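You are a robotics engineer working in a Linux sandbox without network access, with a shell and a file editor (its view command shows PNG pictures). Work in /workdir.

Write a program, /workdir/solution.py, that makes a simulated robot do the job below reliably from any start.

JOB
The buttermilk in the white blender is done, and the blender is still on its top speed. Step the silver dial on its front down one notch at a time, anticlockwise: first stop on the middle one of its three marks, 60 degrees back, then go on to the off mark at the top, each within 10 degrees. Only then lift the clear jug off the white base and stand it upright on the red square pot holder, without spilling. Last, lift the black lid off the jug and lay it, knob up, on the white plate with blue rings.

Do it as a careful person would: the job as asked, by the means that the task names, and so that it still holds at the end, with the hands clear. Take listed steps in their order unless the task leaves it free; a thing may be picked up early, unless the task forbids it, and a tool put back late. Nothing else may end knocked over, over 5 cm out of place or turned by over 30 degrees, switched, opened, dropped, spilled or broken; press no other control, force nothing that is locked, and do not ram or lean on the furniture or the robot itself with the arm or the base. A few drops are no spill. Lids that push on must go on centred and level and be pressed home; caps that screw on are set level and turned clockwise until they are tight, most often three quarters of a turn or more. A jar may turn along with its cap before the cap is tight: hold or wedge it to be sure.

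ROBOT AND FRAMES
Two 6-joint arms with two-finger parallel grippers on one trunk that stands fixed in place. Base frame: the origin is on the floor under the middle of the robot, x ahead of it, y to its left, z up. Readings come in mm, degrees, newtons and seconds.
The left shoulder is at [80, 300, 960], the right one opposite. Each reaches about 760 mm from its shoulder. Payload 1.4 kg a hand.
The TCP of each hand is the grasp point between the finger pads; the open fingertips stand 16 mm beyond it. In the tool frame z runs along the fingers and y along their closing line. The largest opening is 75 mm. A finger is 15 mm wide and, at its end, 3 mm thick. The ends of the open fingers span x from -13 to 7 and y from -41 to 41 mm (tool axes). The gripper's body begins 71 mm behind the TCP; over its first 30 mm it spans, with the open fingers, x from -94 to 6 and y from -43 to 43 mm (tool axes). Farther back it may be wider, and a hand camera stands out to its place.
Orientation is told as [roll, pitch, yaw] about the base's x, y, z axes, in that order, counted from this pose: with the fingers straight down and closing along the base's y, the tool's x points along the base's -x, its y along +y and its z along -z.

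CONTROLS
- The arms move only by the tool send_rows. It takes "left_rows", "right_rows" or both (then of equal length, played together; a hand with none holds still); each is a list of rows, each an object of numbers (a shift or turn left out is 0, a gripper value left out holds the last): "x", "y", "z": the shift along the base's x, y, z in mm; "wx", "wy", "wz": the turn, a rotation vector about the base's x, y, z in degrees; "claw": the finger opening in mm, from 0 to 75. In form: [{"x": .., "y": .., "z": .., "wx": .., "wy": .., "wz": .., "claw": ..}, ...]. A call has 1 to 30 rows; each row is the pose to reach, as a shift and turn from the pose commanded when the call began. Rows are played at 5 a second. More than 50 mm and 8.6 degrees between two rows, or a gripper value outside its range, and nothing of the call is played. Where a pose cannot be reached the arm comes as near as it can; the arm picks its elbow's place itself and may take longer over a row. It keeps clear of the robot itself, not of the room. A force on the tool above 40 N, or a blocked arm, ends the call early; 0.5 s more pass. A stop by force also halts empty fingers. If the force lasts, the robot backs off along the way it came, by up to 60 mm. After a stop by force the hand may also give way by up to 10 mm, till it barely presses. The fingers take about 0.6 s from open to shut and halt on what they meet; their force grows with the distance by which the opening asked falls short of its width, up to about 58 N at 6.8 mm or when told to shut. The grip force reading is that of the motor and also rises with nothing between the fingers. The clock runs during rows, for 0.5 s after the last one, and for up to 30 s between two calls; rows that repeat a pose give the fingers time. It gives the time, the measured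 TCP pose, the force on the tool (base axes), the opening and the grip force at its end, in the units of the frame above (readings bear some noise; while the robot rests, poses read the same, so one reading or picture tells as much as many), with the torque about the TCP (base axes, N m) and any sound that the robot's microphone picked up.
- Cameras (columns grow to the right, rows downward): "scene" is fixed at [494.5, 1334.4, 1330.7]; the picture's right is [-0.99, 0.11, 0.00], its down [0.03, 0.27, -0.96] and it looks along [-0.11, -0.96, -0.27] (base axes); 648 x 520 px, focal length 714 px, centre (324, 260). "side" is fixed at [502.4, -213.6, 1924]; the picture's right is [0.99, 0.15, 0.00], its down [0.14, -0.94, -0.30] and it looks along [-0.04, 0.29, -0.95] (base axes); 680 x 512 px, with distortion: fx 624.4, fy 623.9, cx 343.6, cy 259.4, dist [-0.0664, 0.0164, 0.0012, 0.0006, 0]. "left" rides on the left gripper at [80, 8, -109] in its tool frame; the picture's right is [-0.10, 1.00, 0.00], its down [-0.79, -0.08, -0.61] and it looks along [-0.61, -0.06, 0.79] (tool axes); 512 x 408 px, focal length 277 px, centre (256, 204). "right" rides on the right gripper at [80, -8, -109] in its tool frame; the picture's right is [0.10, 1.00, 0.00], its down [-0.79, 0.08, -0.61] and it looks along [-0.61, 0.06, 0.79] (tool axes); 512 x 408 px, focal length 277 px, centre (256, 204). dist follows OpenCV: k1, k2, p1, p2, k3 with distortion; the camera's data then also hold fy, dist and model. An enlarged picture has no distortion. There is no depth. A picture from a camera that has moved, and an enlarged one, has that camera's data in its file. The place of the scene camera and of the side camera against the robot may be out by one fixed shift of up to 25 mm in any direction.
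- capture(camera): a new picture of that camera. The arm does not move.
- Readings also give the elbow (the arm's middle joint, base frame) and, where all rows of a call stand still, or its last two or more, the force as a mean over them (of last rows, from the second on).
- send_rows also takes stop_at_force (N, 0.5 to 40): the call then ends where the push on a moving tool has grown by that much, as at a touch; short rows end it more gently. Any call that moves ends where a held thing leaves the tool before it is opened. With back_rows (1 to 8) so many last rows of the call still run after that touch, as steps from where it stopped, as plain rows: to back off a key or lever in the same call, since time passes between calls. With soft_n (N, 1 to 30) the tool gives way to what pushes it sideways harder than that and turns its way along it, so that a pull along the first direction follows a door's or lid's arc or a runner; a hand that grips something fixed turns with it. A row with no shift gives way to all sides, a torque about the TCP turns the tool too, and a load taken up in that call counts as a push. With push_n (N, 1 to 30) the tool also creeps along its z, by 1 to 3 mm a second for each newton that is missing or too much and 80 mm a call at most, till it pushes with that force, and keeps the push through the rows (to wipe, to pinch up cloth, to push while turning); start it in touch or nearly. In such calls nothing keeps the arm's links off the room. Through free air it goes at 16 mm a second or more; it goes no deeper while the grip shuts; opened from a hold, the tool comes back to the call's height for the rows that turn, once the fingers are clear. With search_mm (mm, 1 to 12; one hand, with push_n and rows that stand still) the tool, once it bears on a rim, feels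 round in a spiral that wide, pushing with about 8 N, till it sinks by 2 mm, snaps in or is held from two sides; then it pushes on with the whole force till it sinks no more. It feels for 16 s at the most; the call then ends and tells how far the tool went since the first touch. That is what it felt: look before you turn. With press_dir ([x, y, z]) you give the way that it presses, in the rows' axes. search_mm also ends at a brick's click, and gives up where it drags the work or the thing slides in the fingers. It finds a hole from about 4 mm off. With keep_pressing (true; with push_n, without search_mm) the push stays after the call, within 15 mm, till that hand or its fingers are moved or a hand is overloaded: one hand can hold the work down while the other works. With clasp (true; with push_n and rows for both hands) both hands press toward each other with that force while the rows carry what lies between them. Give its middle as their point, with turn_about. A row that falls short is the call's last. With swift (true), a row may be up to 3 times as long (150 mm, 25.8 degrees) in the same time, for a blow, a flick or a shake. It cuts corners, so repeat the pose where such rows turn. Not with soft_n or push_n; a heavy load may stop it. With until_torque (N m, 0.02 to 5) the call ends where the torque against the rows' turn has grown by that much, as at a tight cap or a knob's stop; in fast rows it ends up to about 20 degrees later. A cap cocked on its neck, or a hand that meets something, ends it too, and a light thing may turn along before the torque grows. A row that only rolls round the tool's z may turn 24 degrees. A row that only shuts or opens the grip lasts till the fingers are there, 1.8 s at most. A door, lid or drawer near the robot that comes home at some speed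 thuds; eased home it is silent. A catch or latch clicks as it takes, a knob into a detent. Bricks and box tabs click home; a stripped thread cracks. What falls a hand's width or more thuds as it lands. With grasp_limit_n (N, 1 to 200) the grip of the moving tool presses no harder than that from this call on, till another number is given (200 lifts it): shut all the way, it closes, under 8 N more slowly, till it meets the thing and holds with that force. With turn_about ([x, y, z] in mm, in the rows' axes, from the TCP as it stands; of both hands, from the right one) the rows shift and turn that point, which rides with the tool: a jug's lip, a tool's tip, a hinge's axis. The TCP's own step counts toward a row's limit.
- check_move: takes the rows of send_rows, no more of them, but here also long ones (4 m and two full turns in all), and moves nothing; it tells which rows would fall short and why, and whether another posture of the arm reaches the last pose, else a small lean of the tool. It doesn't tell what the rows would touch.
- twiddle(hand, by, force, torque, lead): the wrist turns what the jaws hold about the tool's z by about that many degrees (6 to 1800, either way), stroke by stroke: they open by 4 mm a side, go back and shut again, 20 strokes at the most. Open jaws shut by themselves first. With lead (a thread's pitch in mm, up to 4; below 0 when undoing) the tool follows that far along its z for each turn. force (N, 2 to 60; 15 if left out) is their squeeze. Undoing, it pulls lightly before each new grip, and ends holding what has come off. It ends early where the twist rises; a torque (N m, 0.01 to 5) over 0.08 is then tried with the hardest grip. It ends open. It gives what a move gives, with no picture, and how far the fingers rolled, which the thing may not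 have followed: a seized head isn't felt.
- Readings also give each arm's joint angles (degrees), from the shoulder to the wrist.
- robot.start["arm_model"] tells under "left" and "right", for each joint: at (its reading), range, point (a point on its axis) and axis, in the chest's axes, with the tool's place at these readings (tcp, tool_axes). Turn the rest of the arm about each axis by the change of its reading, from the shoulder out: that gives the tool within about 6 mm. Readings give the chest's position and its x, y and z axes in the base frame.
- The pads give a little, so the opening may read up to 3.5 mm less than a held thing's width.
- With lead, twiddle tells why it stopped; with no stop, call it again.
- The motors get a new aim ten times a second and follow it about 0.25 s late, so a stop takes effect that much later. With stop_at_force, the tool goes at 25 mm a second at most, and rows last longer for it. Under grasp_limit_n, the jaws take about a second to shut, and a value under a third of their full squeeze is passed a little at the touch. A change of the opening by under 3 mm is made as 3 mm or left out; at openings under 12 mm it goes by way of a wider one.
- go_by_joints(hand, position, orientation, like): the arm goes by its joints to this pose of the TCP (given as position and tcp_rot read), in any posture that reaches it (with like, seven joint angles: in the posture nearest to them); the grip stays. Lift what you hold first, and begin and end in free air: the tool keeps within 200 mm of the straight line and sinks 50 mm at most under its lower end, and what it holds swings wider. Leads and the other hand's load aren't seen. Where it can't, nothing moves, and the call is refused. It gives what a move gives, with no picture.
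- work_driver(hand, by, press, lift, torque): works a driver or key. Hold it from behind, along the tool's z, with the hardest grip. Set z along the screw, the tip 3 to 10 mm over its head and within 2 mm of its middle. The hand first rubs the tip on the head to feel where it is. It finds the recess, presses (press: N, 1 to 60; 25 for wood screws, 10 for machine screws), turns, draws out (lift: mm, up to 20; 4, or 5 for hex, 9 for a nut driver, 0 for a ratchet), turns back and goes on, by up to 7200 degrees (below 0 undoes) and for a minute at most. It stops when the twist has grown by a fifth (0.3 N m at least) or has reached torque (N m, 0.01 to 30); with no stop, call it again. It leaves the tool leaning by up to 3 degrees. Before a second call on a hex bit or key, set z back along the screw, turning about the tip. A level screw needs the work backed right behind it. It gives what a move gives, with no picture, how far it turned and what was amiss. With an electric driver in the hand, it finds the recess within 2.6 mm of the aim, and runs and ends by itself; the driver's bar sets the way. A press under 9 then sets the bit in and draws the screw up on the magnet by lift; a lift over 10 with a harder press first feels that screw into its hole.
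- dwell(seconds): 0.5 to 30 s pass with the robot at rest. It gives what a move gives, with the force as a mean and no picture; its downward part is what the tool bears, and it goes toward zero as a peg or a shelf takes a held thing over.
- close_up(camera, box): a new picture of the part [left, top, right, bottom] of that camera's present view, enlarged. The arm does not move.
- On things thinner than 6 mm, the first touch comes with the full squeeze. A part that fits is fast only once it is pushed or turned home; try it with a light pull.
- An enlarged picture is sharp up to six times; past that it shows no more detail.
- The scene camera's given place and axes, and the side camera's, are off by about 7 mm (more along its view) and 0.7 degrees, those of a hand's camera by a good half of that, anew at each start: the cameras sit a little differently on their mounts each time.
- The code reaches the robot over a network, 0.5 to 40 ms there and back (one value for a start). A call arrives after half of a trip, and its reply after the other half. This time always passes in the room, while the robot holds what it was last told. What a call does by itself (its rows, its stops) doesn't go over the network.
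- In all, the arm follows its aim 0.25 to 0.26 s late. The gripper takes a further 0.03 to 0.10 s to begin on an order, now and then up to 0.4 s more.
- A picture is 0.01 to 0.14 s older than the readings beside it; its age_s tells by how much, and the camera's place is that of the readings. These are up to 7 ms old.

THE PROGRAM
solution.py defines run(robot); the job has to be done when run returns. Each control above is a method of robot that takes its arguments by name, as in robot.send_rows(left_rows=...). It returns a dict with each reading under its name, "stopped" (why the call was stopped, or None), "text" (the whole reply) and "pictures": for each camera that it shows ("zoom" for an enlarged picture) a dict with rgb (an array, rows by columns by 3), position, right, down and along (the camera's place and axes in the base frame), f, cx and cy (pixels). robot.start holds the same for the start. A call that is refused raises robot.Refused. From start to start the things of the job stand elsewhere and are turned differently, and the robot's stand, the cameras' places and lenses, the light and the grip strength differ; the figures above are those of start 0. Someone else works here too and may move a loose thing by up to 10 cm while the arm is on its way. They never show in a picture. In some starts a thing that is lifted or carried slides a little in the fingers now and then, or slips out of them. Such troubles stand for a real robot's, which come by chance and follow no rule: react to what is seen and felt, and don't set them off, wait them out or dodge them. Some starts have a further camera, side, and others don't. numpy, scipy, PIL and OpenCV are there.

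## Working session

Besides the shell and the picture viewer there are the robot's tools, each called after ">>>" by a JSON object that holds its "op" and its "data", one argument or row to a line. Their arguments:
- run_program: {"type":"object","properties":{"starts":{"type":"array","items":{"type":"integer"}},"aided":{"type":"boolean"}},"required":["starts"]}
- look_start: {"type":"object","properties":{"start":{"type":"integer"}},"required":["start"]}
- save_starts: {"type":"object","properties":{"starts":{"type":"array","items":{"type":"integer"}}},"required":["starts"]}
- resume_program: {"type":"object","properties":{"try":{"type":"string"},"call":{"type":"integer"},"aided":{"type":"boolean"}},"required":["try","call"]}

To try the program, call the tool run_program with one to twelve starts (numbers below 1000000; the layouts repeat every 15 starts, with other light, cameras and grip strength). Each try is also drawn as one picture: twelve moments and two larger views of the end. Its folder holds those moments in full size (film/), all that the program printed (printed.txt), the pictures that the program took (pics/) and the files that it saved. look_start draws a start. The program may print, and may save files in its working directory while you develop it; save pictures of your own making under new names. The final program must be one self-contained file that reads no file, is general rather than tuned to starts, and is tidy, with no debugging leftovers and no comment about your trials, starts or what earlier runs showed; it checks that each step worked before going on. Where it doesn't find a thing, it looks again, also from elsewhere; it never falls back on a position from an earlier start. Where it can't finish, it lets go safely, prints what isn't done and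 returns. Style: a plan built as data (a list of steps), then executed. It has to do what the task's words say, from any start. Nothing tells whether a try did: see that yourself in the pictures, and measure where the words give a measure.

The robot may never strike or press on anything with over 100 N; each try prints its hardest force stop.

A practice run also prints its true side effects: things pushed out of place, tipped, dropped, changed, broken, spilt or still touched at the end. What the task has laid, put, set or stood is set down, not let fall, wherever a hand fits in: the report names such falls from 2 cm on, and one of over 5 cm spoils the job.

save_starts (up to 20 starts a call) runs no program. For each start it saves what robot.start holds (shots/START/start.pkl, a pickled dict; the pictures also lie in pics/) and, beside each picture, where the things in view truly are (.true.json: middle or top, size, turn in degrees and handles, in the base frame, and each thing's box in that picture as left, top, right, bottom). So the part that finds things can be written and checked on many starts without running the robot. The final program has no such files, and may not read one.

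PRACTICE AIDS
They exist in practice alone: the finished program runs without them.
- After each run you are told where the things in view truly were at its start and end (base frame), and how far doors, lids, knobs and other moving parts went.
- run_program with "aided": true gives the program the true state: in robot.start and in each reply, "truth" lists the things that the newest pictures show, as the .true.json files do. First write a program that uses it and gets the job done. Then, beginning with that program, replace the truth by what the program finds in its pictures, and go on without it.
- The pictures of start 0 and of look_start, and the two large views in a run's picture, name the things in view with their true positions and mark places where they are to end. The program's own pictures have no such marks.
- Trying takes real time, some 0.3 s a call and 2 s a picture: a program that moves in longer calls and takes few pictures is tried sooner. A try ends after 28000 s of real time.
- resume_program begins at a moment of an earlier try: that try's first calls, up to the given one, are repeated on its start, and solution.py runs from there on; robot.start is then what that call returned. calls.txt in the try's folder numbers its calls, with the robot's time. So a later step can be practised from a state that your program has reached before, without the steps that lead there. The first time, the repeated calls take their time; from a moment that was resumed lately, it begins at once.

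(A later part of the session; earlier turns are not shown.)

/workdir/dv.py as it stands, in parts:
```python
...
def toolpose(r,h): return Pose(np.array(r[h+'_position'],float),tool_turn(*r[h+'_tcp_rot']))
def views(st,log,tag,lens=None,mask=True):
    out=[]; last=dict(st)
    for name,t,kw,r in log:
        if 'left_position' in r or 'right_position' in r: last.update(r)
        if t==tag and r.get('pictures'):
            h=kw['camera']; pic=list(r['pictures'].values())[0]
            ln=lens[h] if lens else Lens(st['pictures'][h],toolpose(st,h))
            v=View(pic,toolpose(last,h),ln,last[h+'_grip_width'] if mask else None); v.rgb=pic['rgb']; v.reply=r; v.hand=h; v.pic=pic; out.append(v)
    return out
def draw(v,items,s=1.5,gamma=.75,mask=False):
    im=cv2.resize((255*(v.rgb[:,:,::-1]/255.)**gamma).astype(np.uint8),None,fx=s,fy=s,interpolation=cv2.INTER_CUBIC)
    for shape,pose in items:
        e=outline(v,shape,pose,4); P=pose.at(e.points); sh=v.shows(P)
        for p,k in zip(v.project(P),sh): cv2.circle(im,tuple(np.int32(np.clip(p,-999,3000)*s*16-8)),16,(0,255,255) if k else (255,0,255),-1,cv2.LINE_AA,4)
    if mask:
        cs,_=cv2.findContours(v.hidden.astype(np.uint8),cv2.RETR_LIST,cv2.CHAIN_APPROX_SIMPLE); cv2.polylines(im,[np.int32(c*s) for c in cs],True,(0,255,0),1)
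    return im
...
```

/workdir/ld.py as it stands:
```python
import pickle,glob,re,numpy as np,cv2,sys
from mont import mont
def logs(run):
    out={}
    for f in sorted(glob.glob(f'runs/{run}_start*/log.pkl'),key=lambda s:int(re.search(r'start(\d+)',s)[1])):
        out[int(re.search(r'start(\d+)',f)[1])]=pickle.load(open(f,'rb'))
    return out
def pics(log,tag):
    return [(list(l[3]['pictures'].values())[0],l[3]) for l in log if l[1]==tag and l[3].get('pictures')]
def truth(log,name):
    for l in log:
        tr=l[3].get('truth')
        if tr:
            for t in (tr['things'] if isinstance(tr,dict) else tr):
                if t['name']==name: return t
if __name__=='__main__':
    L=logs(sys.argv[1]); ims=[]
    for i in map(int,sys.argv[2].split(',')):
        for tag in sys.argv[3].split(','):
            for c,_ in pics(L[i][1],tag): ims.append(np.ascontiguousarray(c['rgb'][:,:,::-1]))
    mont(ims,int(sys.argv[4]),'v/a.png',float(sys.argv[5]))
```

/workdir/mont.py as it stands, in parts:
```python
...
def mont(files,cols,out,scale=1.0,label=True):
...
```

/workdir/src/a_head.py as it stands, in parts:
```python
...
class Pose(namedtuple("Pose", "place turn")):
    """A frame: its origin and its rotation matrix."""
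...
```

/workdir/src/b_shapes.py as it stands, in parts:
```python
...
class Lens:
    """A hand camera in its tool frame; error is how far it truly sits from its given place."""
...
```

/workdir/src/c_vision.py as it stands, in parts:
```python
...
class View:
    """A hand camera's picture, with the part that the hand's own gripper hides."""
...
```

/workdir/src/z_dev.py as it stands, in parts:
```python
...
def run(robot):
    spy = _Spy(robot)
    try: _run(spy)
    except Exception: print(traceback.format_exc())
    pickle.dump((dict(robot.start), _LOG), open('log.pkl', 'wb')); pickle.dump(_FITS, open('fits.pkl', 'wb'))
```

```bash
cd /workdir && grep -v TRUE runs/015_start10/dbg.txt | cut -c1-210 | head -120
```

```text
== rest
[1] t=2.0 send_rows left p=[341.6, 321.0, 1105.2] r=[0.0, -29.1, 0.1] F=[-0.6, -1.1, -4.6] w=75.0 g=0.0 q=[-5.  -8.7 85.1 74.6 87.7 -4.3]
[2] t=4.0 send_rows right p=[341.5, -319.8, 1104.9] r=[-0.1, -29.8, 0.1] F=[1.2, 0.8, -1.5] w=75.0 g=0.0 q=[-4.7 -9.4 86.1 73.6 87.7 -4.2]
== find_blender
[3] t=6.1 send_rows right p=[402.7, -76.5, 1029.4] r=[0.5, -56.5, 6.5] F=[1.4, 0.8, 3.8] w=75.0 g=0.1 q=[ 42.4  -4.  112.   21.1 118.8  21.7]
[4] t=6.1 capture right
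    fit TIPS 1.00 at [ 391.8  -81.2 1028.2] moved [-10.9  -4.7  -1.2] rot [-7.3  3.4  8.9] 0.2s
    fit BLENDER 1.00 at [674.9 -41.7 811.2] moved  rot [ 2.  -0.7  1. ] 1.6s
== turn_dial 60
[5] t=9.6 send_rows right p=[491.8, -49.2, 906.1] r=[3.2, -57.3, -1.2] F=[-5.9, -3.5, 0.7] w=55.0 g=0.0 q=[ 37.7  22.6 110.8  -5.4 119.   22.9]
[6] t=9.6 close_up right
    fit DISC 1.00 at [671.9 -49.7 809. ] moved [-2.9 -7.9 -2.1] rot [ 2.  -0.7  1. ] 0.1s
    dial [120.   32.7]
[7] t=12.0 send_rows right p=[529.3, -54.5, 902.1] r=[49.7, -45.9, -41.1] F=[-0.6, 0.5, 2.1] w=55.0 g=0.0 q=[ 27.2  24.9 117.3 -25.2  98.7  40.9]
[8] t=12.8 send_rows right p=[524.1, -57.6, 895.1] r=[49.0, -45.3, -40.0] F=[2.6, 2.1, 0.7] w=55.0 g=0.1 q=[ 26.9  24.9 118.8 -26.   97.6  40.7]
[9] t=13.5 send_rows right p=[524.0, -57.4, 895.1] r=[48.9, -45.3, -40.0] F=[1.6, 1.1, -0.3] w=55.0 g=0.0 q=[ 26.9  24.9 118.8 -25.9  97.6  40.8]
[10] t=14.3 send_rows right p=[522.5, -57.4, 893.9] r=[48.4, -45.2, -39.5] F=[6.4, 3.4, -2.0] w=55.0 g=0.0 q=[ 27.   24.8 118.8 -25.4  97.7  40.7]
[11] t=14.3 close_up right
    fit DISC 1.00 at [670.2 -51.4 812.6] moved [-1.8 -1.7  3.6] rot [ 2.  -0.7  1. ] 0.1s
    dial [120.  24.]
[12] t=16.5 send_rows right p=[566.8, -59.0, 911.2] r=[50.6, -46.1, -41.0] F=[-5.6, -2.0, 0.3] w=55.0 g=0.1 q=[ 24.1  29.5 108.3 -21.6  95.2  39.2]
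[13] t=17.4 send_rows right p=[566.3, -58.3, 900.3] r=[48.9, -45.5, -39.8] F=[-5.7, -2.2, 1.3] w=55.0 g=0.1 q=[ 24.2  30.8 107.9 -21.1  95.3  39.2]
[14] t=19.4 send_rows right p=[566.2, -59.1, 898.3] r=[48.5, -45.4, -39.6] F=[-2.5, -0.5, 2.2] w=32.7 g=25.9 q=[ 24.2  31.  107.9 -21.   95.4  39.2]
[15] t=22.5 send_rows right p=[566.0, -54.2, 894.4] r=[-42.0, -48.9, 36.7] F=[-4.5, -3.8, -0.4] w=32.7 g=25.4 q=[ 37.4  42.9  83.2   5.4 132.5   0.6] heard: click
[16] t=24.3 send_rows right p=[566.3, -54.0, 894.4] r=[-41.8, -49.1, 36.5] F=[-0.5, 0.6, 0.3] w=54.7 g=0.0 q=[ 37.3  42.8  83.2   5.3 132.4   0.7]
[17] t=25.6 send_rows right p=[512.7, -60.1, 894.1] r=[-44.6, -46.3, 38.4] F=[6.1, 6.0, -2.3] w=54.7 g=0.0 q=[ 41.4  35.4  95.3   5.1 136.8   3.1]
== check_dial 60
[18] t=28.2 dwell 
[19] t=28.2 close_up right
    fit DISC 1.00 at [669.9 -48.5 806.4] moved [-0.3  2.9 -6.3] rot [ 2.  -0.7  1. ] 0.1s
    dial [61.  19.1]
== find_blender
== turn_dial 0
[20] t=30.4 send_rows right p=[491.2, -54.4, 893.1] r=[1.7, -57.0, 0.0] F=[2.5, 3.7, -0.1] w=54.7 g=0.2 q=[ 37.4  23.7 112.5  -7.7 119.1  22.2]
[21] t=30.4 close_up right
    fit DISC 1.00 at [671.7 -49.9 809.6] moved [ 1.8 -1.4  3.2] rot [ 2.  -0.7  1. ] 0.1s
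    dial [61.  22.2]
[22] t=32.7 send_rows right p=[524.9, -56.7, 909.8] r=[51.5, -45.3, -42.4] F=[-2.3, -0.1, 2.0] w=54.7 g=0.0 q=[ 27.   23.1 118.9 -25.7  98.   41.7]
[23] t=33.4 send_rows right p=[524.0, -57.4, 901.8] r=[50.3, -45.0, -41.2] F=[0.3, 0.8, 2.9] w=54.7 g=0.0 q=[ 26.9  24.  119.  -25.9  97.6  41.4]
[24] t=34.2 send_rows right p=[523.6, -57.5, 899.0] r=[49.8, -45.0, -40.6] F=[-0.6, 0.1, 1.5] w=54.7 g=0.0 q=[ 26.8  24.3 119.1 -25.9  97.3  41.2]
[25] t=34.2 close_up right
    fit DISC 1.00 at [670.6 -51.8 811.1] moved [-1.1 -1.8  1.5] rot [ 2.  -0.7  1. ] 0.1s
    dial [60.5 17.9]
[26] t=36.5 send_rows right p=[564.8, -59.3, 895.6] r=[49.2, -45.4, -40.0] F=[-5.0, -1.8, -0.4] w=54.7 g=0.1 q=[ 24.2  31.1 108.9 -22.5  95.1  39.4]
[27] t=37.2 send_rows right p=[567.8, -58.9, 899.7] r=[49.7, -45.5, -40.4] F=[-6.4, -1.7, 0.7] w=54.7 g=0.0 q=[ 24.1  31.1 108.  -22.   95.1  39.4]
[28] t=39.0 send_rows right p=[568.1, -60.1, 898.9] r=[49.0, -45.2, -40.0] F=[-4.1, -0.9, 0.8] w=32.8 g=25.7 q=[ 23.9  31.1 107.6 -21.1  95.   39.5]
[29] t=42.1 send_rows right p=[567.8, -54.2, 895.2] r=[-42.4, -48.9, 37.4] F=[-4.7, -4.0, -2.3] w=32.6 g=24.3 q=[ 37.3  43.   83.    5.1 132.3  -0.1] heard: click
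[30] t=43.9 send_rows right p=[568.0, -53.8, 895.1] r=[-42.3, -48.9, 37.4] F=[0.3, 0.2, 0.1] w=54.6 g=0.1 q=[ 37.3  43.   83.1   4.9 132.2  -0.1]
[31] t=45.2 send_rows right p=[515.4, -59.6, 895.6] r=[-45.2, -46.5, 39.0] F=[3.9, 3.3, -1.5] w=54.6 g=0.0 q=[ 41.3  35.6  95.    4.6 136.9   2.4]
== check_dial 0
[32] t=47.8 dwell 
[33] t=47.8 close_up right
    fit DISC 1.00 at [670.1 -48.1 806.5] moved [-0.5  3.7 -4.6] rot [ 2.  -0.7  1. ] 0.1s
    dial [ 0.  27.3]
== find_blender
== find pot holder
[34] t=50.6 send_rows left p=[313.3, 281.4, 1044.6] r=[-0.3, -55.9, -42.8] F=[0.0, -1.8, 0.6] w=75.0 g=0.1 q=[-18.9 -29.4 122.8  51.9  43.  -46.4]
[35] t=50.6 capture left
    fit TIPS 0.85 at [ 310.1  285.7 1044.4] moved [-3.2  4.3 -0.2] rot [-3.2 -1.   4.2] 0.2s
    fit POT_HOLDER 0.81 at [562.6 169.1 836.1] moved  rot [ 0.8 -4.2 -3.5] 4.5s
[36] t=56.2 go_by_joints left p=[331.1, 301.7, 1058.9] r=[-0.3, -61.8, -32.3] F=[1.8, 0.8, 4.0] w=75.0 g=0.1 q=[-22.9 -32.8 126.3  39.9  43.4 -34.3]
[37] t=57.3 dwell 
== take_jug
[38] t=59.0 send_rows right p=[525.4, -173.3, 1070.1] r=[4.1, -70.0, -2.6] F=[-1.3, 0.3, -3.3] w=45.6 g=0.0 q=[ 20.5   1.4 109.1   0.5 107.7   8.1]
[39] t=59.0 capture right
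    fit HANDLED_JUG 0.94 at [673.  -53.3 965.5] moved [ 0.  -6.3  4.4] rot [ 1.5 -1.8 -0.3] 0.4s
[40] t=61.3 send_rows right p=[602.6, -163.2, 1094.4] r=[15.8, -81.8, -15.7] F=[-7.0, -1.9, -1.8] w=45.6 g=0.0 q=[ 19.2  14.3  99.6 -15.5 108.7   5. ]
[41] t=62.0 send_rows right p=[609.3, -164.0, 1092.6] r=[11.0, -81.9, -11.0] F=[-6.6, -2.5, -2.1] w=45.6 g=0.2 q=[ 19.   15.7  98.1 -15.5 108.8   4.3]
[42] t=62.8 send_rows right p=[609.3, -164.8, 1092.9] r=[11.4, -82.0, -11.5] F=[-2.1, -0.5, 1.0] w=45.6 g=0.0 q=[ 19.   15.7  98.1 -15.5 108.8   4.3]
[43] t=63.5 send_rows right p=[609.2, -164.7, 1092.8] r=[11.2, -82.0, -11.6] F=[-1.2, -0.4, 0.2] w=45.6 g=0.0 q=[ 19.   15.7  98.1 -15.5 109.1   4.3]
[44] t=63.5 capture right
    fit HANDLED_JUG 0.99 at [677.6 -56.8 962. ] moved [ 4.5 -3.5 -3.4] rot [ 1.2 -1.4  0.4] 0.3s
[45] t=65.7 send_rows right p=[684.3, -174.2, 1091.4] r=[10.6, -81.9, -11.6] F=[-8.8, -2.8, -3.1] w=45.6 g=0.0 q=[ 15.3  31.5  76.1  -9.3 106.1   3.8]
[46] t=66.4 send_rows right p=[686.5, -171.3, 1092.5] r=[8.9, -81.4, -9.3] F=[-7.9, -3.3, -1.3] w=45.5 g=0.0 q=[ 15.3  32.2  74.1  -7.5 105.5   3.7]
[47] t=67.2 send_rows right p=[687.0, -169.7, 1092.6] r=[9.6, -81.4, -9.5] F=[-6.4, -2.7, -1.0] w=45.5 g=0.0 q=[ 15.3  32.3  74.1  -7.6 104.9   3.7]
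[48] t=67.9 send_rows right p=[687.3, -168.4, 1093.4] r=[9.1, -81.9, -8.5] F=[2.3, -0.9, 3.0] w=45.5 g=0.0 q=[ 15.3  32.2  74.3  -8.3 104.5   3.4]
[49] t=69.1 send_rows right p=[686.8, -166.5, 1092.1] r=[8.7, -81.7, -7.7] F=[-2.2, -1.1, 0.5] w=17.7 g=52.3 q=[ 15.5  32.3  74.5  -8.2 104.2   3.4]
    fit BLENDER 0.86 at [688.6 -49.4 833.8] moved  rot [ 3.4 -5.4 -1.1] 1.9s
== lift
[50] t=71.7 go_by_joints right p=[687.0, -168.5, 1095.4] r=[11.0, -82.1, -10.2] F=[6.1, 2.2, -0.9] w=17.7 g=52.4 q=[ 15.3  32.1  74.4  -8.4 104.3   3.5] foot=[679.2 -58.2 965.8]
[51] t=72.5 go_by_joints right p=[687.2, -169.0, 1098.0] r=[13.8, -82.3, -13.1] F=[3.9, 1.5, -6.2] w=17.7 g=52.1 q=[ 15.2  32.   74.3  -8.5 104.3   3.8] foot=[680.2 -57.9 969. ]
[52] t=73.3 go_by_joints right p=[684.6, -168.5, 1104.5] r=[7.9, -80.8, -7.2] F=[-1.4, -0.4, -11.5] w=17.8 g=51.7 q=[ 15.4  31.9  71.4  -3.8 104.4   3.6] foot=[673.8 -58.7 974.6]
[53] t=74.1 go_by_joints right p=[685.0, -168.8, 1128.9] r=[9.7, -81.5, -9.1] F=[-12.7, -4.2, -14.5] w=17.8 g=51.5 q=[ 15.4  32.   66.4   0.2 104.5   3.6] foot=[676.1 -58.6 999.2]
[54] t=74.9 go_by_joints right p=[684.5, -168.7, 1134.7] r=[8.7, -81.2, -8.1] F=[-16.2, -4.8, -16.1] w=17.8 g=52.2 q=[ 15.4  32.3  64.2   2.5 104.5   3.6] foot=[ 674.9  -58.8 1004.9]
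== set_down
[55] t=74.9 close_up left
    fit POT_HOLDER 1.00 at [567.7 170.4 828.7] moved [ 5.1  1.3 -7.4] rot [ 2.3 -3.7 -3.5] 0.2s
[56] t=76.2 go_by_joints right p=[675.1, -140.7, 1133.1] r=[5.1, -81.1, -5.2] F=[8.6, 2.4, -6.1] w=17.8 g=52.4 q=[ 19.1  32.2  64.5   2.6 108.9   3.8] foot=[ 666.4  -31.9 1002.3]
[57] t=77.0 go_by_joints right p=[662.7, -114.8, 1120.8] r=[1.2, -79.9, -2.3] F=[6.7, 2.7, -6.9] w=17.8 g=52.0 q=[ 22.8  32.3  66.    2.7 113.5   4.6] foot=[652.9  -7.1 989.1]
[58] t=77.7 go_by_joints right p=[649.5, -88.7, 1121.3] r=[-0.8, -80.2, -1.5] F=[2.7, 1.9, -10.4] w=17.8 g=51.9 q=[ 26.7  32.3  65.9   3.  118.6   5.3] foot=[642.6  18.3 988.9]
[59] t=78.5 go_by_joints right p=[634.3, -62.8, 1120.2] r=[-1.1, -80.1, -2.1] F=[-6.8, -4.4, -15.8] w=17.8 g=51.9 q=[ 30.5  32.4  65.7   3.7 123.1   6.3] foot=[628.8  44.2 987.7]
[60] t=79.3 go_by_joints right p=[618.0, -38.8, 1130.5] r=[4.5, -81.1, -8.9] F=[-2.9, -2.5, -12.3] w=17.8 g=51.5 q=[ 34.2  32.5  64.2   4.6 128.    7.7] foot=[617.4  70.2 999.5]
[61] t=80.1 go_by_joints right p=[602.9, -14.4, 1138.8] r=[5.8, -81.4, -11.1] F=[-13.4, -10.1, -16.7] w=17.8 g=52.2 q=[ 37.8  33.8  60.2   7.5 132.5   8.8] foot=[ 604.8   94.9 1008.1]
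[62] t=80.9 go_by_joints right p=[589.6, 11.3, 1135.0] r=[4.6, -81.3, -10.9] F=[-11.0, -9.9, -16.3] w=17.8 g=52.3 q=[ 41.4  36.4  56.6   9.8 136.9  10.1] foot=[ 593.1  120.2 1004. ]
[63] t=81.7 go_by_joints right p=[576.0, 38.0, 1137.7] r=[4.8, -81.5, -11.9] F=[-11.4, -13.0, -17.3] w=17.8 g=51.4 q=[ 44.8  39.9  50.   13.6 141.1  11.4] foot=[ 581.5  146.8 1006.7]
[64] t=82.6 go_by_joints right p=[562.8, 63.8, 1137.8] r=[6.8, -81.3, -15.4] F=[-6.5, -7.1, -14.6] w=17.8 g=52.1 q=[ 48.1  45.5  39.7  20.1 145.6  13.8] foot=[ 570.9  173.2 1007.4]
[65] t=82.6 close_up left
    fit POT_HOLDER 1.00 at [567.3 170.  828.9] moved [-0.4 -0.4  0.2] rot [ 2.5 -3.7 -3.3] 0.1s
[66] t=83.7 go_by_joints right p=[565.1, 67.9, 1090.8] r=[-7.8, -79.7, -1.0] F=[8.8, 11.1, -6.8] w=17.8 g=51.8 q=[ 48.2  45.4  48.9  14.1 145.7  13.9] foot=[568.8 172.3 956.2]
[67] t=84.5 go_by_joints right p=[564.4, 66.6, 1075.0] r=[-4.3, -80.2, -4.4] F=[12.0, 15.3, -5.9] w=17.8 g=52.7 q=[ 48.2  43.8  55.8   8.  145.7  13.9] foot=[569.2 172.4 941.5]
[68] t=85.3 go_by_joints right p=[564.1, 65.6, 1051.6] r=[-5.4, -80.1, -3.4] F=[5.0, 6.1, -8.2] w=17.8 g=51.9 q=[ 48.2  43.4  61.6   2.7 145.7  13.9] foot=[568.8 170.9 917.7]
[69] t=86.1 go_by_joints right p=[562.8, 64.6, 1029.8] r=[-5.1, -80.1, -3.7] F=[7.4, 10.3, -7.0] w=17.8 g=51.9 q=[ 48.2  43.4  66.7  -2.4 145.8  13.9] foot=[567.5 170.1 896. ]
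[70] t=87.1 dwell 
[71] t=87.1 close_up left
    fit POT_HOLDER 1.00 at [567.7 169.2 828.7] moved [ 0.4 -0.8 -0.2] rot [ 2.7 -3.8 -3.2] 0.1s
    fit COLLAR 0.74 at [588.3 171.1 904.7] moved [ 24.1   2.5 -15.1] rot [-1.6 -8.1 -3.6] 0.2s
[72] t=88.4 go_by_joints right p=[555.1, 61.8, 1012.5] r=[-5.5, -80.2, -3.2] F=[11.3, 12.0, -9.0] w=17.8 g=51.6 q=[ 48.6  42.2  72.7  -7.2 146.1  13.9] foot=[559.9 167.1 878.6]
[73] t=89.2 go_by_joints right p=[544.3, 62.9, 1000.9] r=[-4.7, -80.3, -3.7] F=[6.7, 7.8, -10.2] w=17.8 g=52.2 q=[ 49.5  41.1  77.4 -10.7 146.8  14.3] foot=[548.8 168.5 867.3]
[74] t=90.2 dwell 
[75] t=90.2 close_up left
    fit POT_HOLDER 0.61 at [557.1 161.8 821.4] moved [-10.6  -7.4  -7.3] rot [ 3.3 -3.2 -5. ] 0.1s
[76] t=90.2 capture left
    fit TIPS 0.90 at [ 326.6  305.5 1056.8] moved [-3.6  3.4 -1. ] rot [-3.2 -1.   3.8] 0.2s
    fit POT_HOLDER 0.69 at [614.6 150.3 813.9] moved  rot [ 0.5  0.9 -4.4] 3.0s
PRINT Trouble: the pot holder is out of sight.
== recover
[77] t=94.5 go_by_joints right p=[543.8, 62.5, 1023.0] r=[-3.7, -80.4, -4.7] F=[1.1, 0.7, -14.8] w=17.8 g=51.9 q=[ 49.6  39.6  74.8  -6.8 146.7  14.3]
[78] t=95.3 go_by_joints right p=[545.6, 64.7, 1050.9] r=[-2.6, -80.6, -5.8] F=[-0.6, 0.0, -13.9] w=17.8 g=52.1 q=[ 49.6  39.4  69.   -1.  146.8  14.3]
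[79] t=96.2 go_by_joints right p=[546.6, 65.8, 1081.6] r=[-0.6, -80.8, -7.8] F=[-3.0, -5.1, -14.4] w=17.8 g=52.8 q=[ 49.6  39.4  62.2   5.4 146.8  14.3]
[80] t=97.0 go_by_joints right p=[544.9, 63.3, 1121.5] r=[5.6, -81.3, -14.1] F=[-1.1, -1.8, -11.4] w=17.8 g=52.0 q=[ 49.5  39.4  53.8  12.8 146.9  14.3]
```

View /workdir/runs/015_start10/film.png

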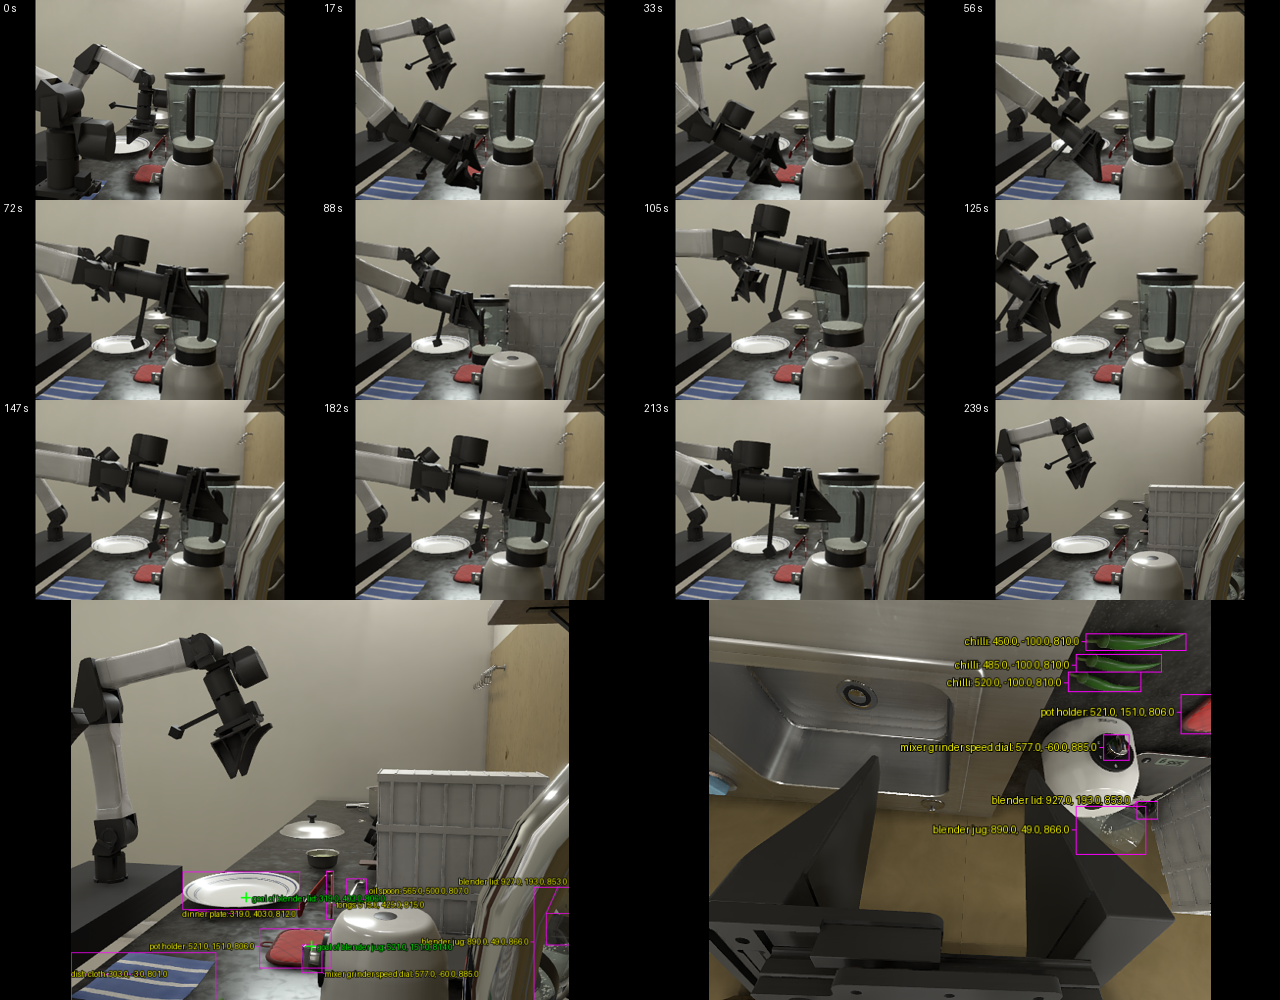

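```bash
cd /workdir && cat > fv.py <<'E'
"""python3 fv.py RUN START calls|names cols scale : overlay of logged fits -> v/a.png"""
from dv import *
def load(run,start):
    d=f'runs/{run}_start{start}/'; st,log=pickle.load(open(d+'log.pkl','rb')); return st,log,pickle.load(open(d+'fits.pkl','rb'))
def view_of(st,log,f):
    name,step,kw,r=log[f['call']-1]; h=kw['camera']; pic=list(r['pictures'].values())[0]
    ln=Lens(st['pictures'][h],toolpose(st,h)); ln.error=f['error']; v=View(pic,Pose(*f['tool']),ln,f['opening']); v.rgb=pic['rgb']; v.reply=r; v.pic=pic; v.hand=h; return v
def true_of(v,name):
    tr=v.reply.get('truth')
    for t in (tr['things'] if isinstance(tr,dict) else tr or []):
        if t['name']==name: return t
def overlay(st,log,fits,call,s=1.25,label=''):
    fs=[f for f in fits if f['call']==call and f['name']!='TIPS']; v=view_of(st,log,fs[0])
    im=draw(v,[(globals()[f['name']],Pose(*f['pose'])) for f in fs],s)
    cv2.putText(im,f"{label} {call} "+' '.join(f"{f['name']} {f['support']:.2f}" for f in fs),(4,16),0,.5,(0,255,0),1); return im
if __name__=='__main__':
    ims=[]
    for start in sys.argv[2].split(','):
        st,log,fits=load(sys.argv[1],start); calls=[]
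        for k in sys.argv[3].split(','):
            if k.isdigit(): calls.append(int(k))
            else:
                n,_,i=k.partition(':'); c=sorted({f['call'] for f in fits if f['name']==n}); calls+=c if not i else ([c[int(i)]] if -len(c)<=int(i)<len(c) else [])
        ims+=[overlay(st,log,fits,c,float(sys.argv[5]),start) for c in calls]
    mont(ims,int(sys.argv[4]),'v/a.png',1)
E
python3 fv.py 015 10 35,55,71,75,76,44 3 1; grep -v TRUE runs/015_start10/dbg.txt | sed -n 121,330p | grep -v "^\[.*go_by_joints right" | cut -c1-170 | head -90
```

```text
[97] t=111.2 send_rows right p=[699.5, -167.7, 1106.6] r=[6.4, -80.6, -6.1] F=[-4.2, -1.0, -1.3] w=45.6 g=0.1 q=[ 15.1  36.   64.2  -0.5 104.6   3.5]
[98] t=112.8 send_rows right p=[639.7, -165.5, 1114.4] r=[5.7, -80.7, -4.8] F=[6.7, 2.2, 2.6] w=45.6 g=0.1 q=[ 17.2  21.7  84.   -6.1 106.    3.6]
[99] t=113.9 send_rows left p=[330.1, 302.3, 1057.5] r=[-0.9, -61.8, -31.2] F=[-0.6, 1.5, 0.1] w=75.0 g=0.2 q=[-23.  -33.1 126.7  39.6  43.7 -33.7]
[100] t=115.5 send_rows left p=[282.1, 333.8, 1084.7] r=[-0.8, -61.2, -31.0] F=[0.9, -2.0, -3.2] w=75.0 g=0.2 q=[-40.6 -31.9 116.2  67.1  33.3 -56.5]
[101] t=116.8 send_rows right p=[639.1, -165.6, 1113.2] r=[5.5, -80.7, -4.5] F=[4.6, 0.9, 1.7] w=70.7 g=0.0 q=[ 17.2  21.5  84.4  -6.3 106.    3.6]
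[102] t=118.4 send_rows right p=[575.3, -166.6, 1125.3] r=[3.6, -80.8, -2.5] F=[5.5, 2.0, 1.9] w=70.7 g=0.0 q=[ 19.9   7.8  99.1  -7.3 108.5   3.7]
[103] t=120.3 send_rows left p=[340.0, 319.8, 1110.2] r=[0.0, -30.6, -0.1] F=[-4.1, 0.0, -5.8] w=75.0 g=0.0 q=[-4.8 -9.9 85.4 74.  87.5 -4.3]
[104] t=122.5 send_rows right p=[341.1, -320.0, 1104.6] r=[0.0, -29.5, -0.2] F=[-2.2, -0.1, -5.0] w=74.7 g=0.2 q=[-4.8 -9.2 85.9 74.  87.7 -4. ]
== find_blender
[105] t=124.6 send_rows right p=[401.2, -77.9, 1031.2] r=[0.4, -56.5, 6.3] F=[-1.3, -2.8, 1.3] w=74.7 g=0.2 q=[ 42.4  -4.4 112.   21.6 119.   21.9]
[106] t=124.6 capture right
    fit TIPS 1.00 at [ 390.2  -82.4 1029.5] moved [-11.   -4.5  -1.7] rot [-7.7  3.2  8.7] 0.2s
    fit BLENDER 1.00 at [674.6 -41.9 811.3] moved  rot [ 1.9 -0.8  0.9] 0.7s
== find pot holder
[107] t=127.7 send_rows left p=[313.5, 282.1, 1044.8] r=[-0.4, -55.8, -42.3] F=[1.8, 0.2, 3.4] w=75.0 g=0.1 q=[-19.  -29.4 122.8  51.8  43.2 -46.1]
[108] t=127.7 capture left
    fit TIPS 1.00 at [ 310.7  286.2 1044.4] moved [-2.8  4.1 -0.4] rot [-3.1 -1.1  3.8] 0.1s
    fit POT_HOLDER 0.82 at [560.2 170.  837.6] moved  rot [ 1.  -4.8 -3. ] 2.6s
[109] t=131.4 go_by_joints left p=[330.1, 301.4, 1059.6] r=[-0.3, -61.7, -32.1] F=[1.8, 1.0, 2.1] w=75.0 g=0.0 q=[-22.8 -33.  126.1  40.2  43.7 -34.1]
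[110] t=132.4 dwell 
== take_jug
[111] t=134.0 send_rows right p=[519.1, -173.4, 1072.0] r=[6.0, -70.0, -5.1] F=[-4.9, -0.8, -1.4] w=45.6 g=0.0 q=[ 21.    0.1 110.    0.9 108.5   9.1]
[112] t=134.0 capture right
    fit HANDLED_JUG 0.96 at [702.  -56.5 965.8] moved [29.3 -9.5  4.6] rot [ 1.  -1.5  5.8] 0.4s
[113] t=136.8 send_rows right p=[651.2, -171.7, 1095.7] r=[6.5, -81.9, -0.2] F=[-8.9, -2.3, -1.7] w=45.6 g=0.0 q=[ 14.2  23.1  87.4 -12.4  97.7   2. ]
[114] t=137.6 send_rows right p=[651.3, -172.2, 1095.8] r=[6.6, -81.9, -0.5] F=[-1.0, -0.5, 1.3] w=45.6 g=0.0 q=[ 14.3  23.1  87.4 -12.5  98.1   2.1]
[115] t=138.3 send_rows right p=[651.2, -172.9, 1095.2] r=[6.2, -81.8, -0.4] F=[-1.0, -0.7, 3.3] w=45.6 g=0.2 q=[ 14.3  23.2  87.4 -12.4  98.4   2.1]
[116] t=139.1 send_rows right p=[651.0, -172.6, 1094.9] r=[6.0, -81.7, -0.2] F=[2.9, -0.1, 2.1] w=45.6 g=0.2 q=[ 14.3  23.1  87.4 -12.3  98.3   2.1]
[117] t=139.1 capture right
    fit HANDLED_JUG 1.00 at [706.3 -61.5 962. ] moved [ 4.4 -5.  -3.8] rot [ 0.6 -1.1  6.5] 0.2s
[118] t=141.1 send_rows right p=[724.7, -171.0, 1093.2] r=[6.0, -82.0, 0.1] F=[-12.4, -2.6, -3.5] w=45.6 g=0.0 q=[12.4 41.2 60.  -3.2 96.2  1.7]
[119] t=141.8 send_rows right p=[726.6, -170.2, 1093.2] r=[4.4, -81.2, 2.0] F=[-10.3, -2.8, -1.1] w=45.6 g=0.0 q=[12.3 42.2 57.4 -0.8 95.8  1.6]
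[120] t=142.6 send_rows right p=[726.5, -169.7, 1093.4] r=[4.5, -81.2, 1.9] F=[-0.2, -0.2, 2.0] w=45.6 g=0.0 q=[12.4 42.3 57.4 -0.8 95.9  1.6]
[121] t=143.3 send_rows right p=[727.0, -169.6, 1091.0] r=[4.1, -81.1, 2.3] F=[0.3, -0.6, 2.9] w=45.6 g=0.0 q=[12.4 42.3 57.8 -1.2 95.8  1.5]
[122] t=144.6 send_rows right p=[726.5, -169.5, 1090.0] r=[2.2, -80.9, 4.5] F=[0.5, -0.3, 0.7] w=17.2 g=52.4 q=[12.3 42.3 57.8 -1.  95.5  1.2]
    fit BLENDER 0.93 at [688.9 -49.2 835.2] moved  rot [ 3.4 -6.1 -1.3] 1.4s
== lift
== set_down
[127] t=149.2 close_up left
    fit POT_HOLDER 0.99 at [564.1 171.5 829.7] moved [ 3.9  1.4 -7.9] rot [ 2.5 -4.3 -3. ] 0.1s
[137] t=157.2 close_up left
    fit POT_HOLDER 0.99 at [565.  170.6 829.4] moved [ 0.9 -0.9 -0.3] rot [ 2.8 -4.2 -2.8] 0.2s
[141] t=161.0 dwell 
[142] t=161.0 close_up left
    fit POT_HOLDER 0.99 at [564.8 169.9 829.4] moved [-0.2 -0.6  0.1] rot [ 2.8 -4.3 -2.7] 0.1s
    fit COLLAR 0.81 at [592.2 172.2 905.9] moved [ 31.    1.9 -14.9] rot [ 0.1 -2.9 -2.8] 0.2s
[145] t=164.0 dwell 
[146] t=164.0 close_up left
    fit POT_HOLDER 0.47 at [564.2 170.4 829.5] moved [-0.6  0.4  0.1] rot [ 2.7 -4.3 -2.7] 0.1s
[147] t=164.0 capture left
    fit POT_HOLDER 0.57 at [635.3  89.4 764.1] moved  rot [  0.6   0.6 -10.7] 2.8s
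PRINT Trouble: the pot holder is out of sight.
== recover
[168] t=184.8 send_rows right p=[736.8, -172.6, 1096.8] r=[1.9, -80.1, 4.2] F=[-5.2, -2.0, -2.4] w=46.1 g=0.1 q=[12.  46.3 48.6  5.  95.7  1.3]
[169] t=186.3 send_rows right p=[676.2, -176.2, 1101.9] r=[1.3, -79.8, 5.1] F=[9.6, 1.4, 3.1] w=46.2 g=0.0 q=[12.9 29.1 75.3 -4.2 96.4  1.4]
[170] t=187.5 send_rows left p=[330.1, 303.2, 1057.4] r=[-0.1, -61.8, -32.0] F=[2.2, -0.5, 1.2] w=75.0 g=0.1 q=[-23.1 -33.1 126.7  39.6  43.7 -34.2]
[171] t=189.0 send_rows left p=[281.3, 334.0, 1083.4] r=[-0.6, -61.3, -31.5] F=[1.8, -2.4, -2.9] w=75.0 g=0.0 q=[-41.  -31.9 116.4  67.6  32.9 -57.4]
[172] t=190.4 send_rows right p=[676.1, -175.5, 1101.6] r=[1.2, -79.8, 5.3] F=[4.0, 0.1, 0.2] w=71.2 g=0.1 q=[13.  29.1 75.4 -4.2 96.4  1.4]
[173] t=191.9 send_rows right p=[611.9, -181.5, 1114.6] r=[0.5, -79.9, 6.1] F=[6.9, 0.8, 2.9] w=71.2 g=0.1 q=[14.2 14.2 93.1 -7.1 97.4  1.4]
[174] t=193.9 send_rows left p=[339.6, 321.2, 1109.5] r=[0.0, -30.5, 0.2] F=[-2.3, -0.9, -4.0] w=75.0 g=0.1 q=[ -5.1 -10.   85.6  74.   87.5  -4.3]
[175] t=196.3 send_rows right p=[341.4, -318.5, 1106.9] r=[-0.1, -29.8, 0.0] F=[-1.6, -0.7, -5.3] w=75.0 g=0.1 q=[-4.4 -9.3 85.5 74.1 87.9 -3.8]
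== find_blender
[176] t=198.5 send_rows right p=[400.3, -79.6, 1031.6] r=[0.5, -56.1, 6.5] F=[0.1, -1.3, 1.5] w=75.0 g=0.1 q=[ 42.1  -4.7 111.9  22.2 118.5  21.7]
[177] t=198.5 capture right
    fit TIPS 1.00 at [ 389.4  -84.2 1030. ] moved [-10.9  -4.6  -1.6] rot [-7.7  3.3  8.5] 0.2s
    fit BLENDER 1.00 at [674.7 -42.  811.1] moved  rot [ 1.9 -0.7  1. ] 1.1s
== find pot holder
[178] t=202.3 send_rows left p=[314.4, 281.4, 1044.6] r=[0.1, -55.9, -43.0] F=[-0.2, -3.4, -1.4] w=75.0 g=0.1 q=[-18.8 -29.4 122.9  51.5  43.2 -46.2]
[179] t=202.3 capture left
    fit POT_HOLDER 0.81 at [562.9 168.9 836. ] moved  rot [ 0.7 -4.2 -3.6] 3.6s
[180] t=206.8 go_by_joints left p=[330.0, 300.9, 1058.8] r=[0.1, -61.9, -32.3] F=[2.6, 1.0, 2.3] w=75.0 g=0.1 q=[-22.6 -33.4 126.7  39.5  43.9 -33.8]
[181] t=207.8 dwell 
== take_jug
[182] t=209.4 send_rows right p=[521.2, -175.1, 1073.3] r=[4.9, -70.2, -3.7] F=[-2.9, -0.5, 0.8] w=46.0 g=0.0 q=[ 20.6   0.3 109.6   0.9 107.9   8.4]
[183] t=209.4 capture right
    fit HANDLED_JUG 0.94 at [707.8 -58.8 965.8] moved [ 34.9 -11.9   4.8] rot [ 0.6 -1.5 11. ] 0.4s
[184] t=212.4 send_rows right p=[665.1, -175.2, 1094.4] r=[13.9, -86.3, -2.9] F=[-9.9, -1.6, -2.1] w=46.0 g=0.0 q=[ 11.8  25.3  88.9 -20.5  90.8   0.9]
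[185] t=213.2 send_rows right p=[668.1, -178.4, 1095.0] r=[9.8, -87.1, 1.5] F=[-2.8, -1.0, 2.0] w=46.0 g=0.0 q=[ 11.3  25.7  88.8 -21.6  90.    0.5]
[186] t=214.0 send_rows right p=[667.8, -177.5, 1095.6] r=[2.1, -87.2, 9.1] F=[2.2, 0.1, 1.1] w=46.0 g=0.0 q=[ 11.4  25.6  88.8 -21.6  90.2   0.1]
[187] t=214.8 send_rows right p=[667.4, -179.0, 1092.9] r=[1.5, -86.6, 9.6] F=[4.0, 0.6, 1.9] w=46.0 g=0.0 q=[ 11.3  25.6  88.9 -21.1  90.3   0.1]
[188] t=214.8 capture right
    fit HANDLED_JUG 1.00 at [711.4 -62.6 962.8] moved [ 3.5 -3.8 -3. ] rot [ 0.3 -1.3 11.5] 0.2s
[189] t=216.6 send_rows right p=[737.0, -169.9, 1098.6] r=[1.6, -87.0, 9.1] F=[-10.5, -2.2, -2.7] w=45.9 g=0.1 q=[ 10.9  42.8  60.7 -10.6  90.3   0.1]
[190] t=217.3 send_rows right p=[740.7, -168.9, 1097.4] r=[7.2, -86.6, 4.3] F=[-14.0, -3.7, -2.9] w=45.9 g=0.0 q=[10.7 44.2 58.2 -9.  89.1  0.4]
[191] t=218.1 send_rows right p=[740.8, -169.0, 1093.1] r=[7.4, -86.3, 4.1] F=[3.0, -0.3, 2.1] w=45.9 g=0.0 q=[10.7 44.2 58.9 -9.4 89.2  0.4]
[192] t=218.8 send_rows right p=[740.5, -168.0, 1091.4] r=[4.4, -86.2, 6.8] F=[-3.9, -1.8, 0.5] w=45.9 g=0.0 q=[10.9 44.3 59.  -9.4 89.6  0.3]
[193] t=220.0 send_rows right p=[740.7, -168.1, 1092.9] r=[1.8, -86.5, 9.6] F=[-1.9, -1.0, 0.9] w=17.3 g=51.9 q=[10.8 44.2 59.  -9.7 89.4  0.1]
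    fit BLENDER 0.95 at [687.7 -48.7 834.5] moved  rot [ 3.6 -5.9 -1.4] 1.8s
== lift
== set_down
```

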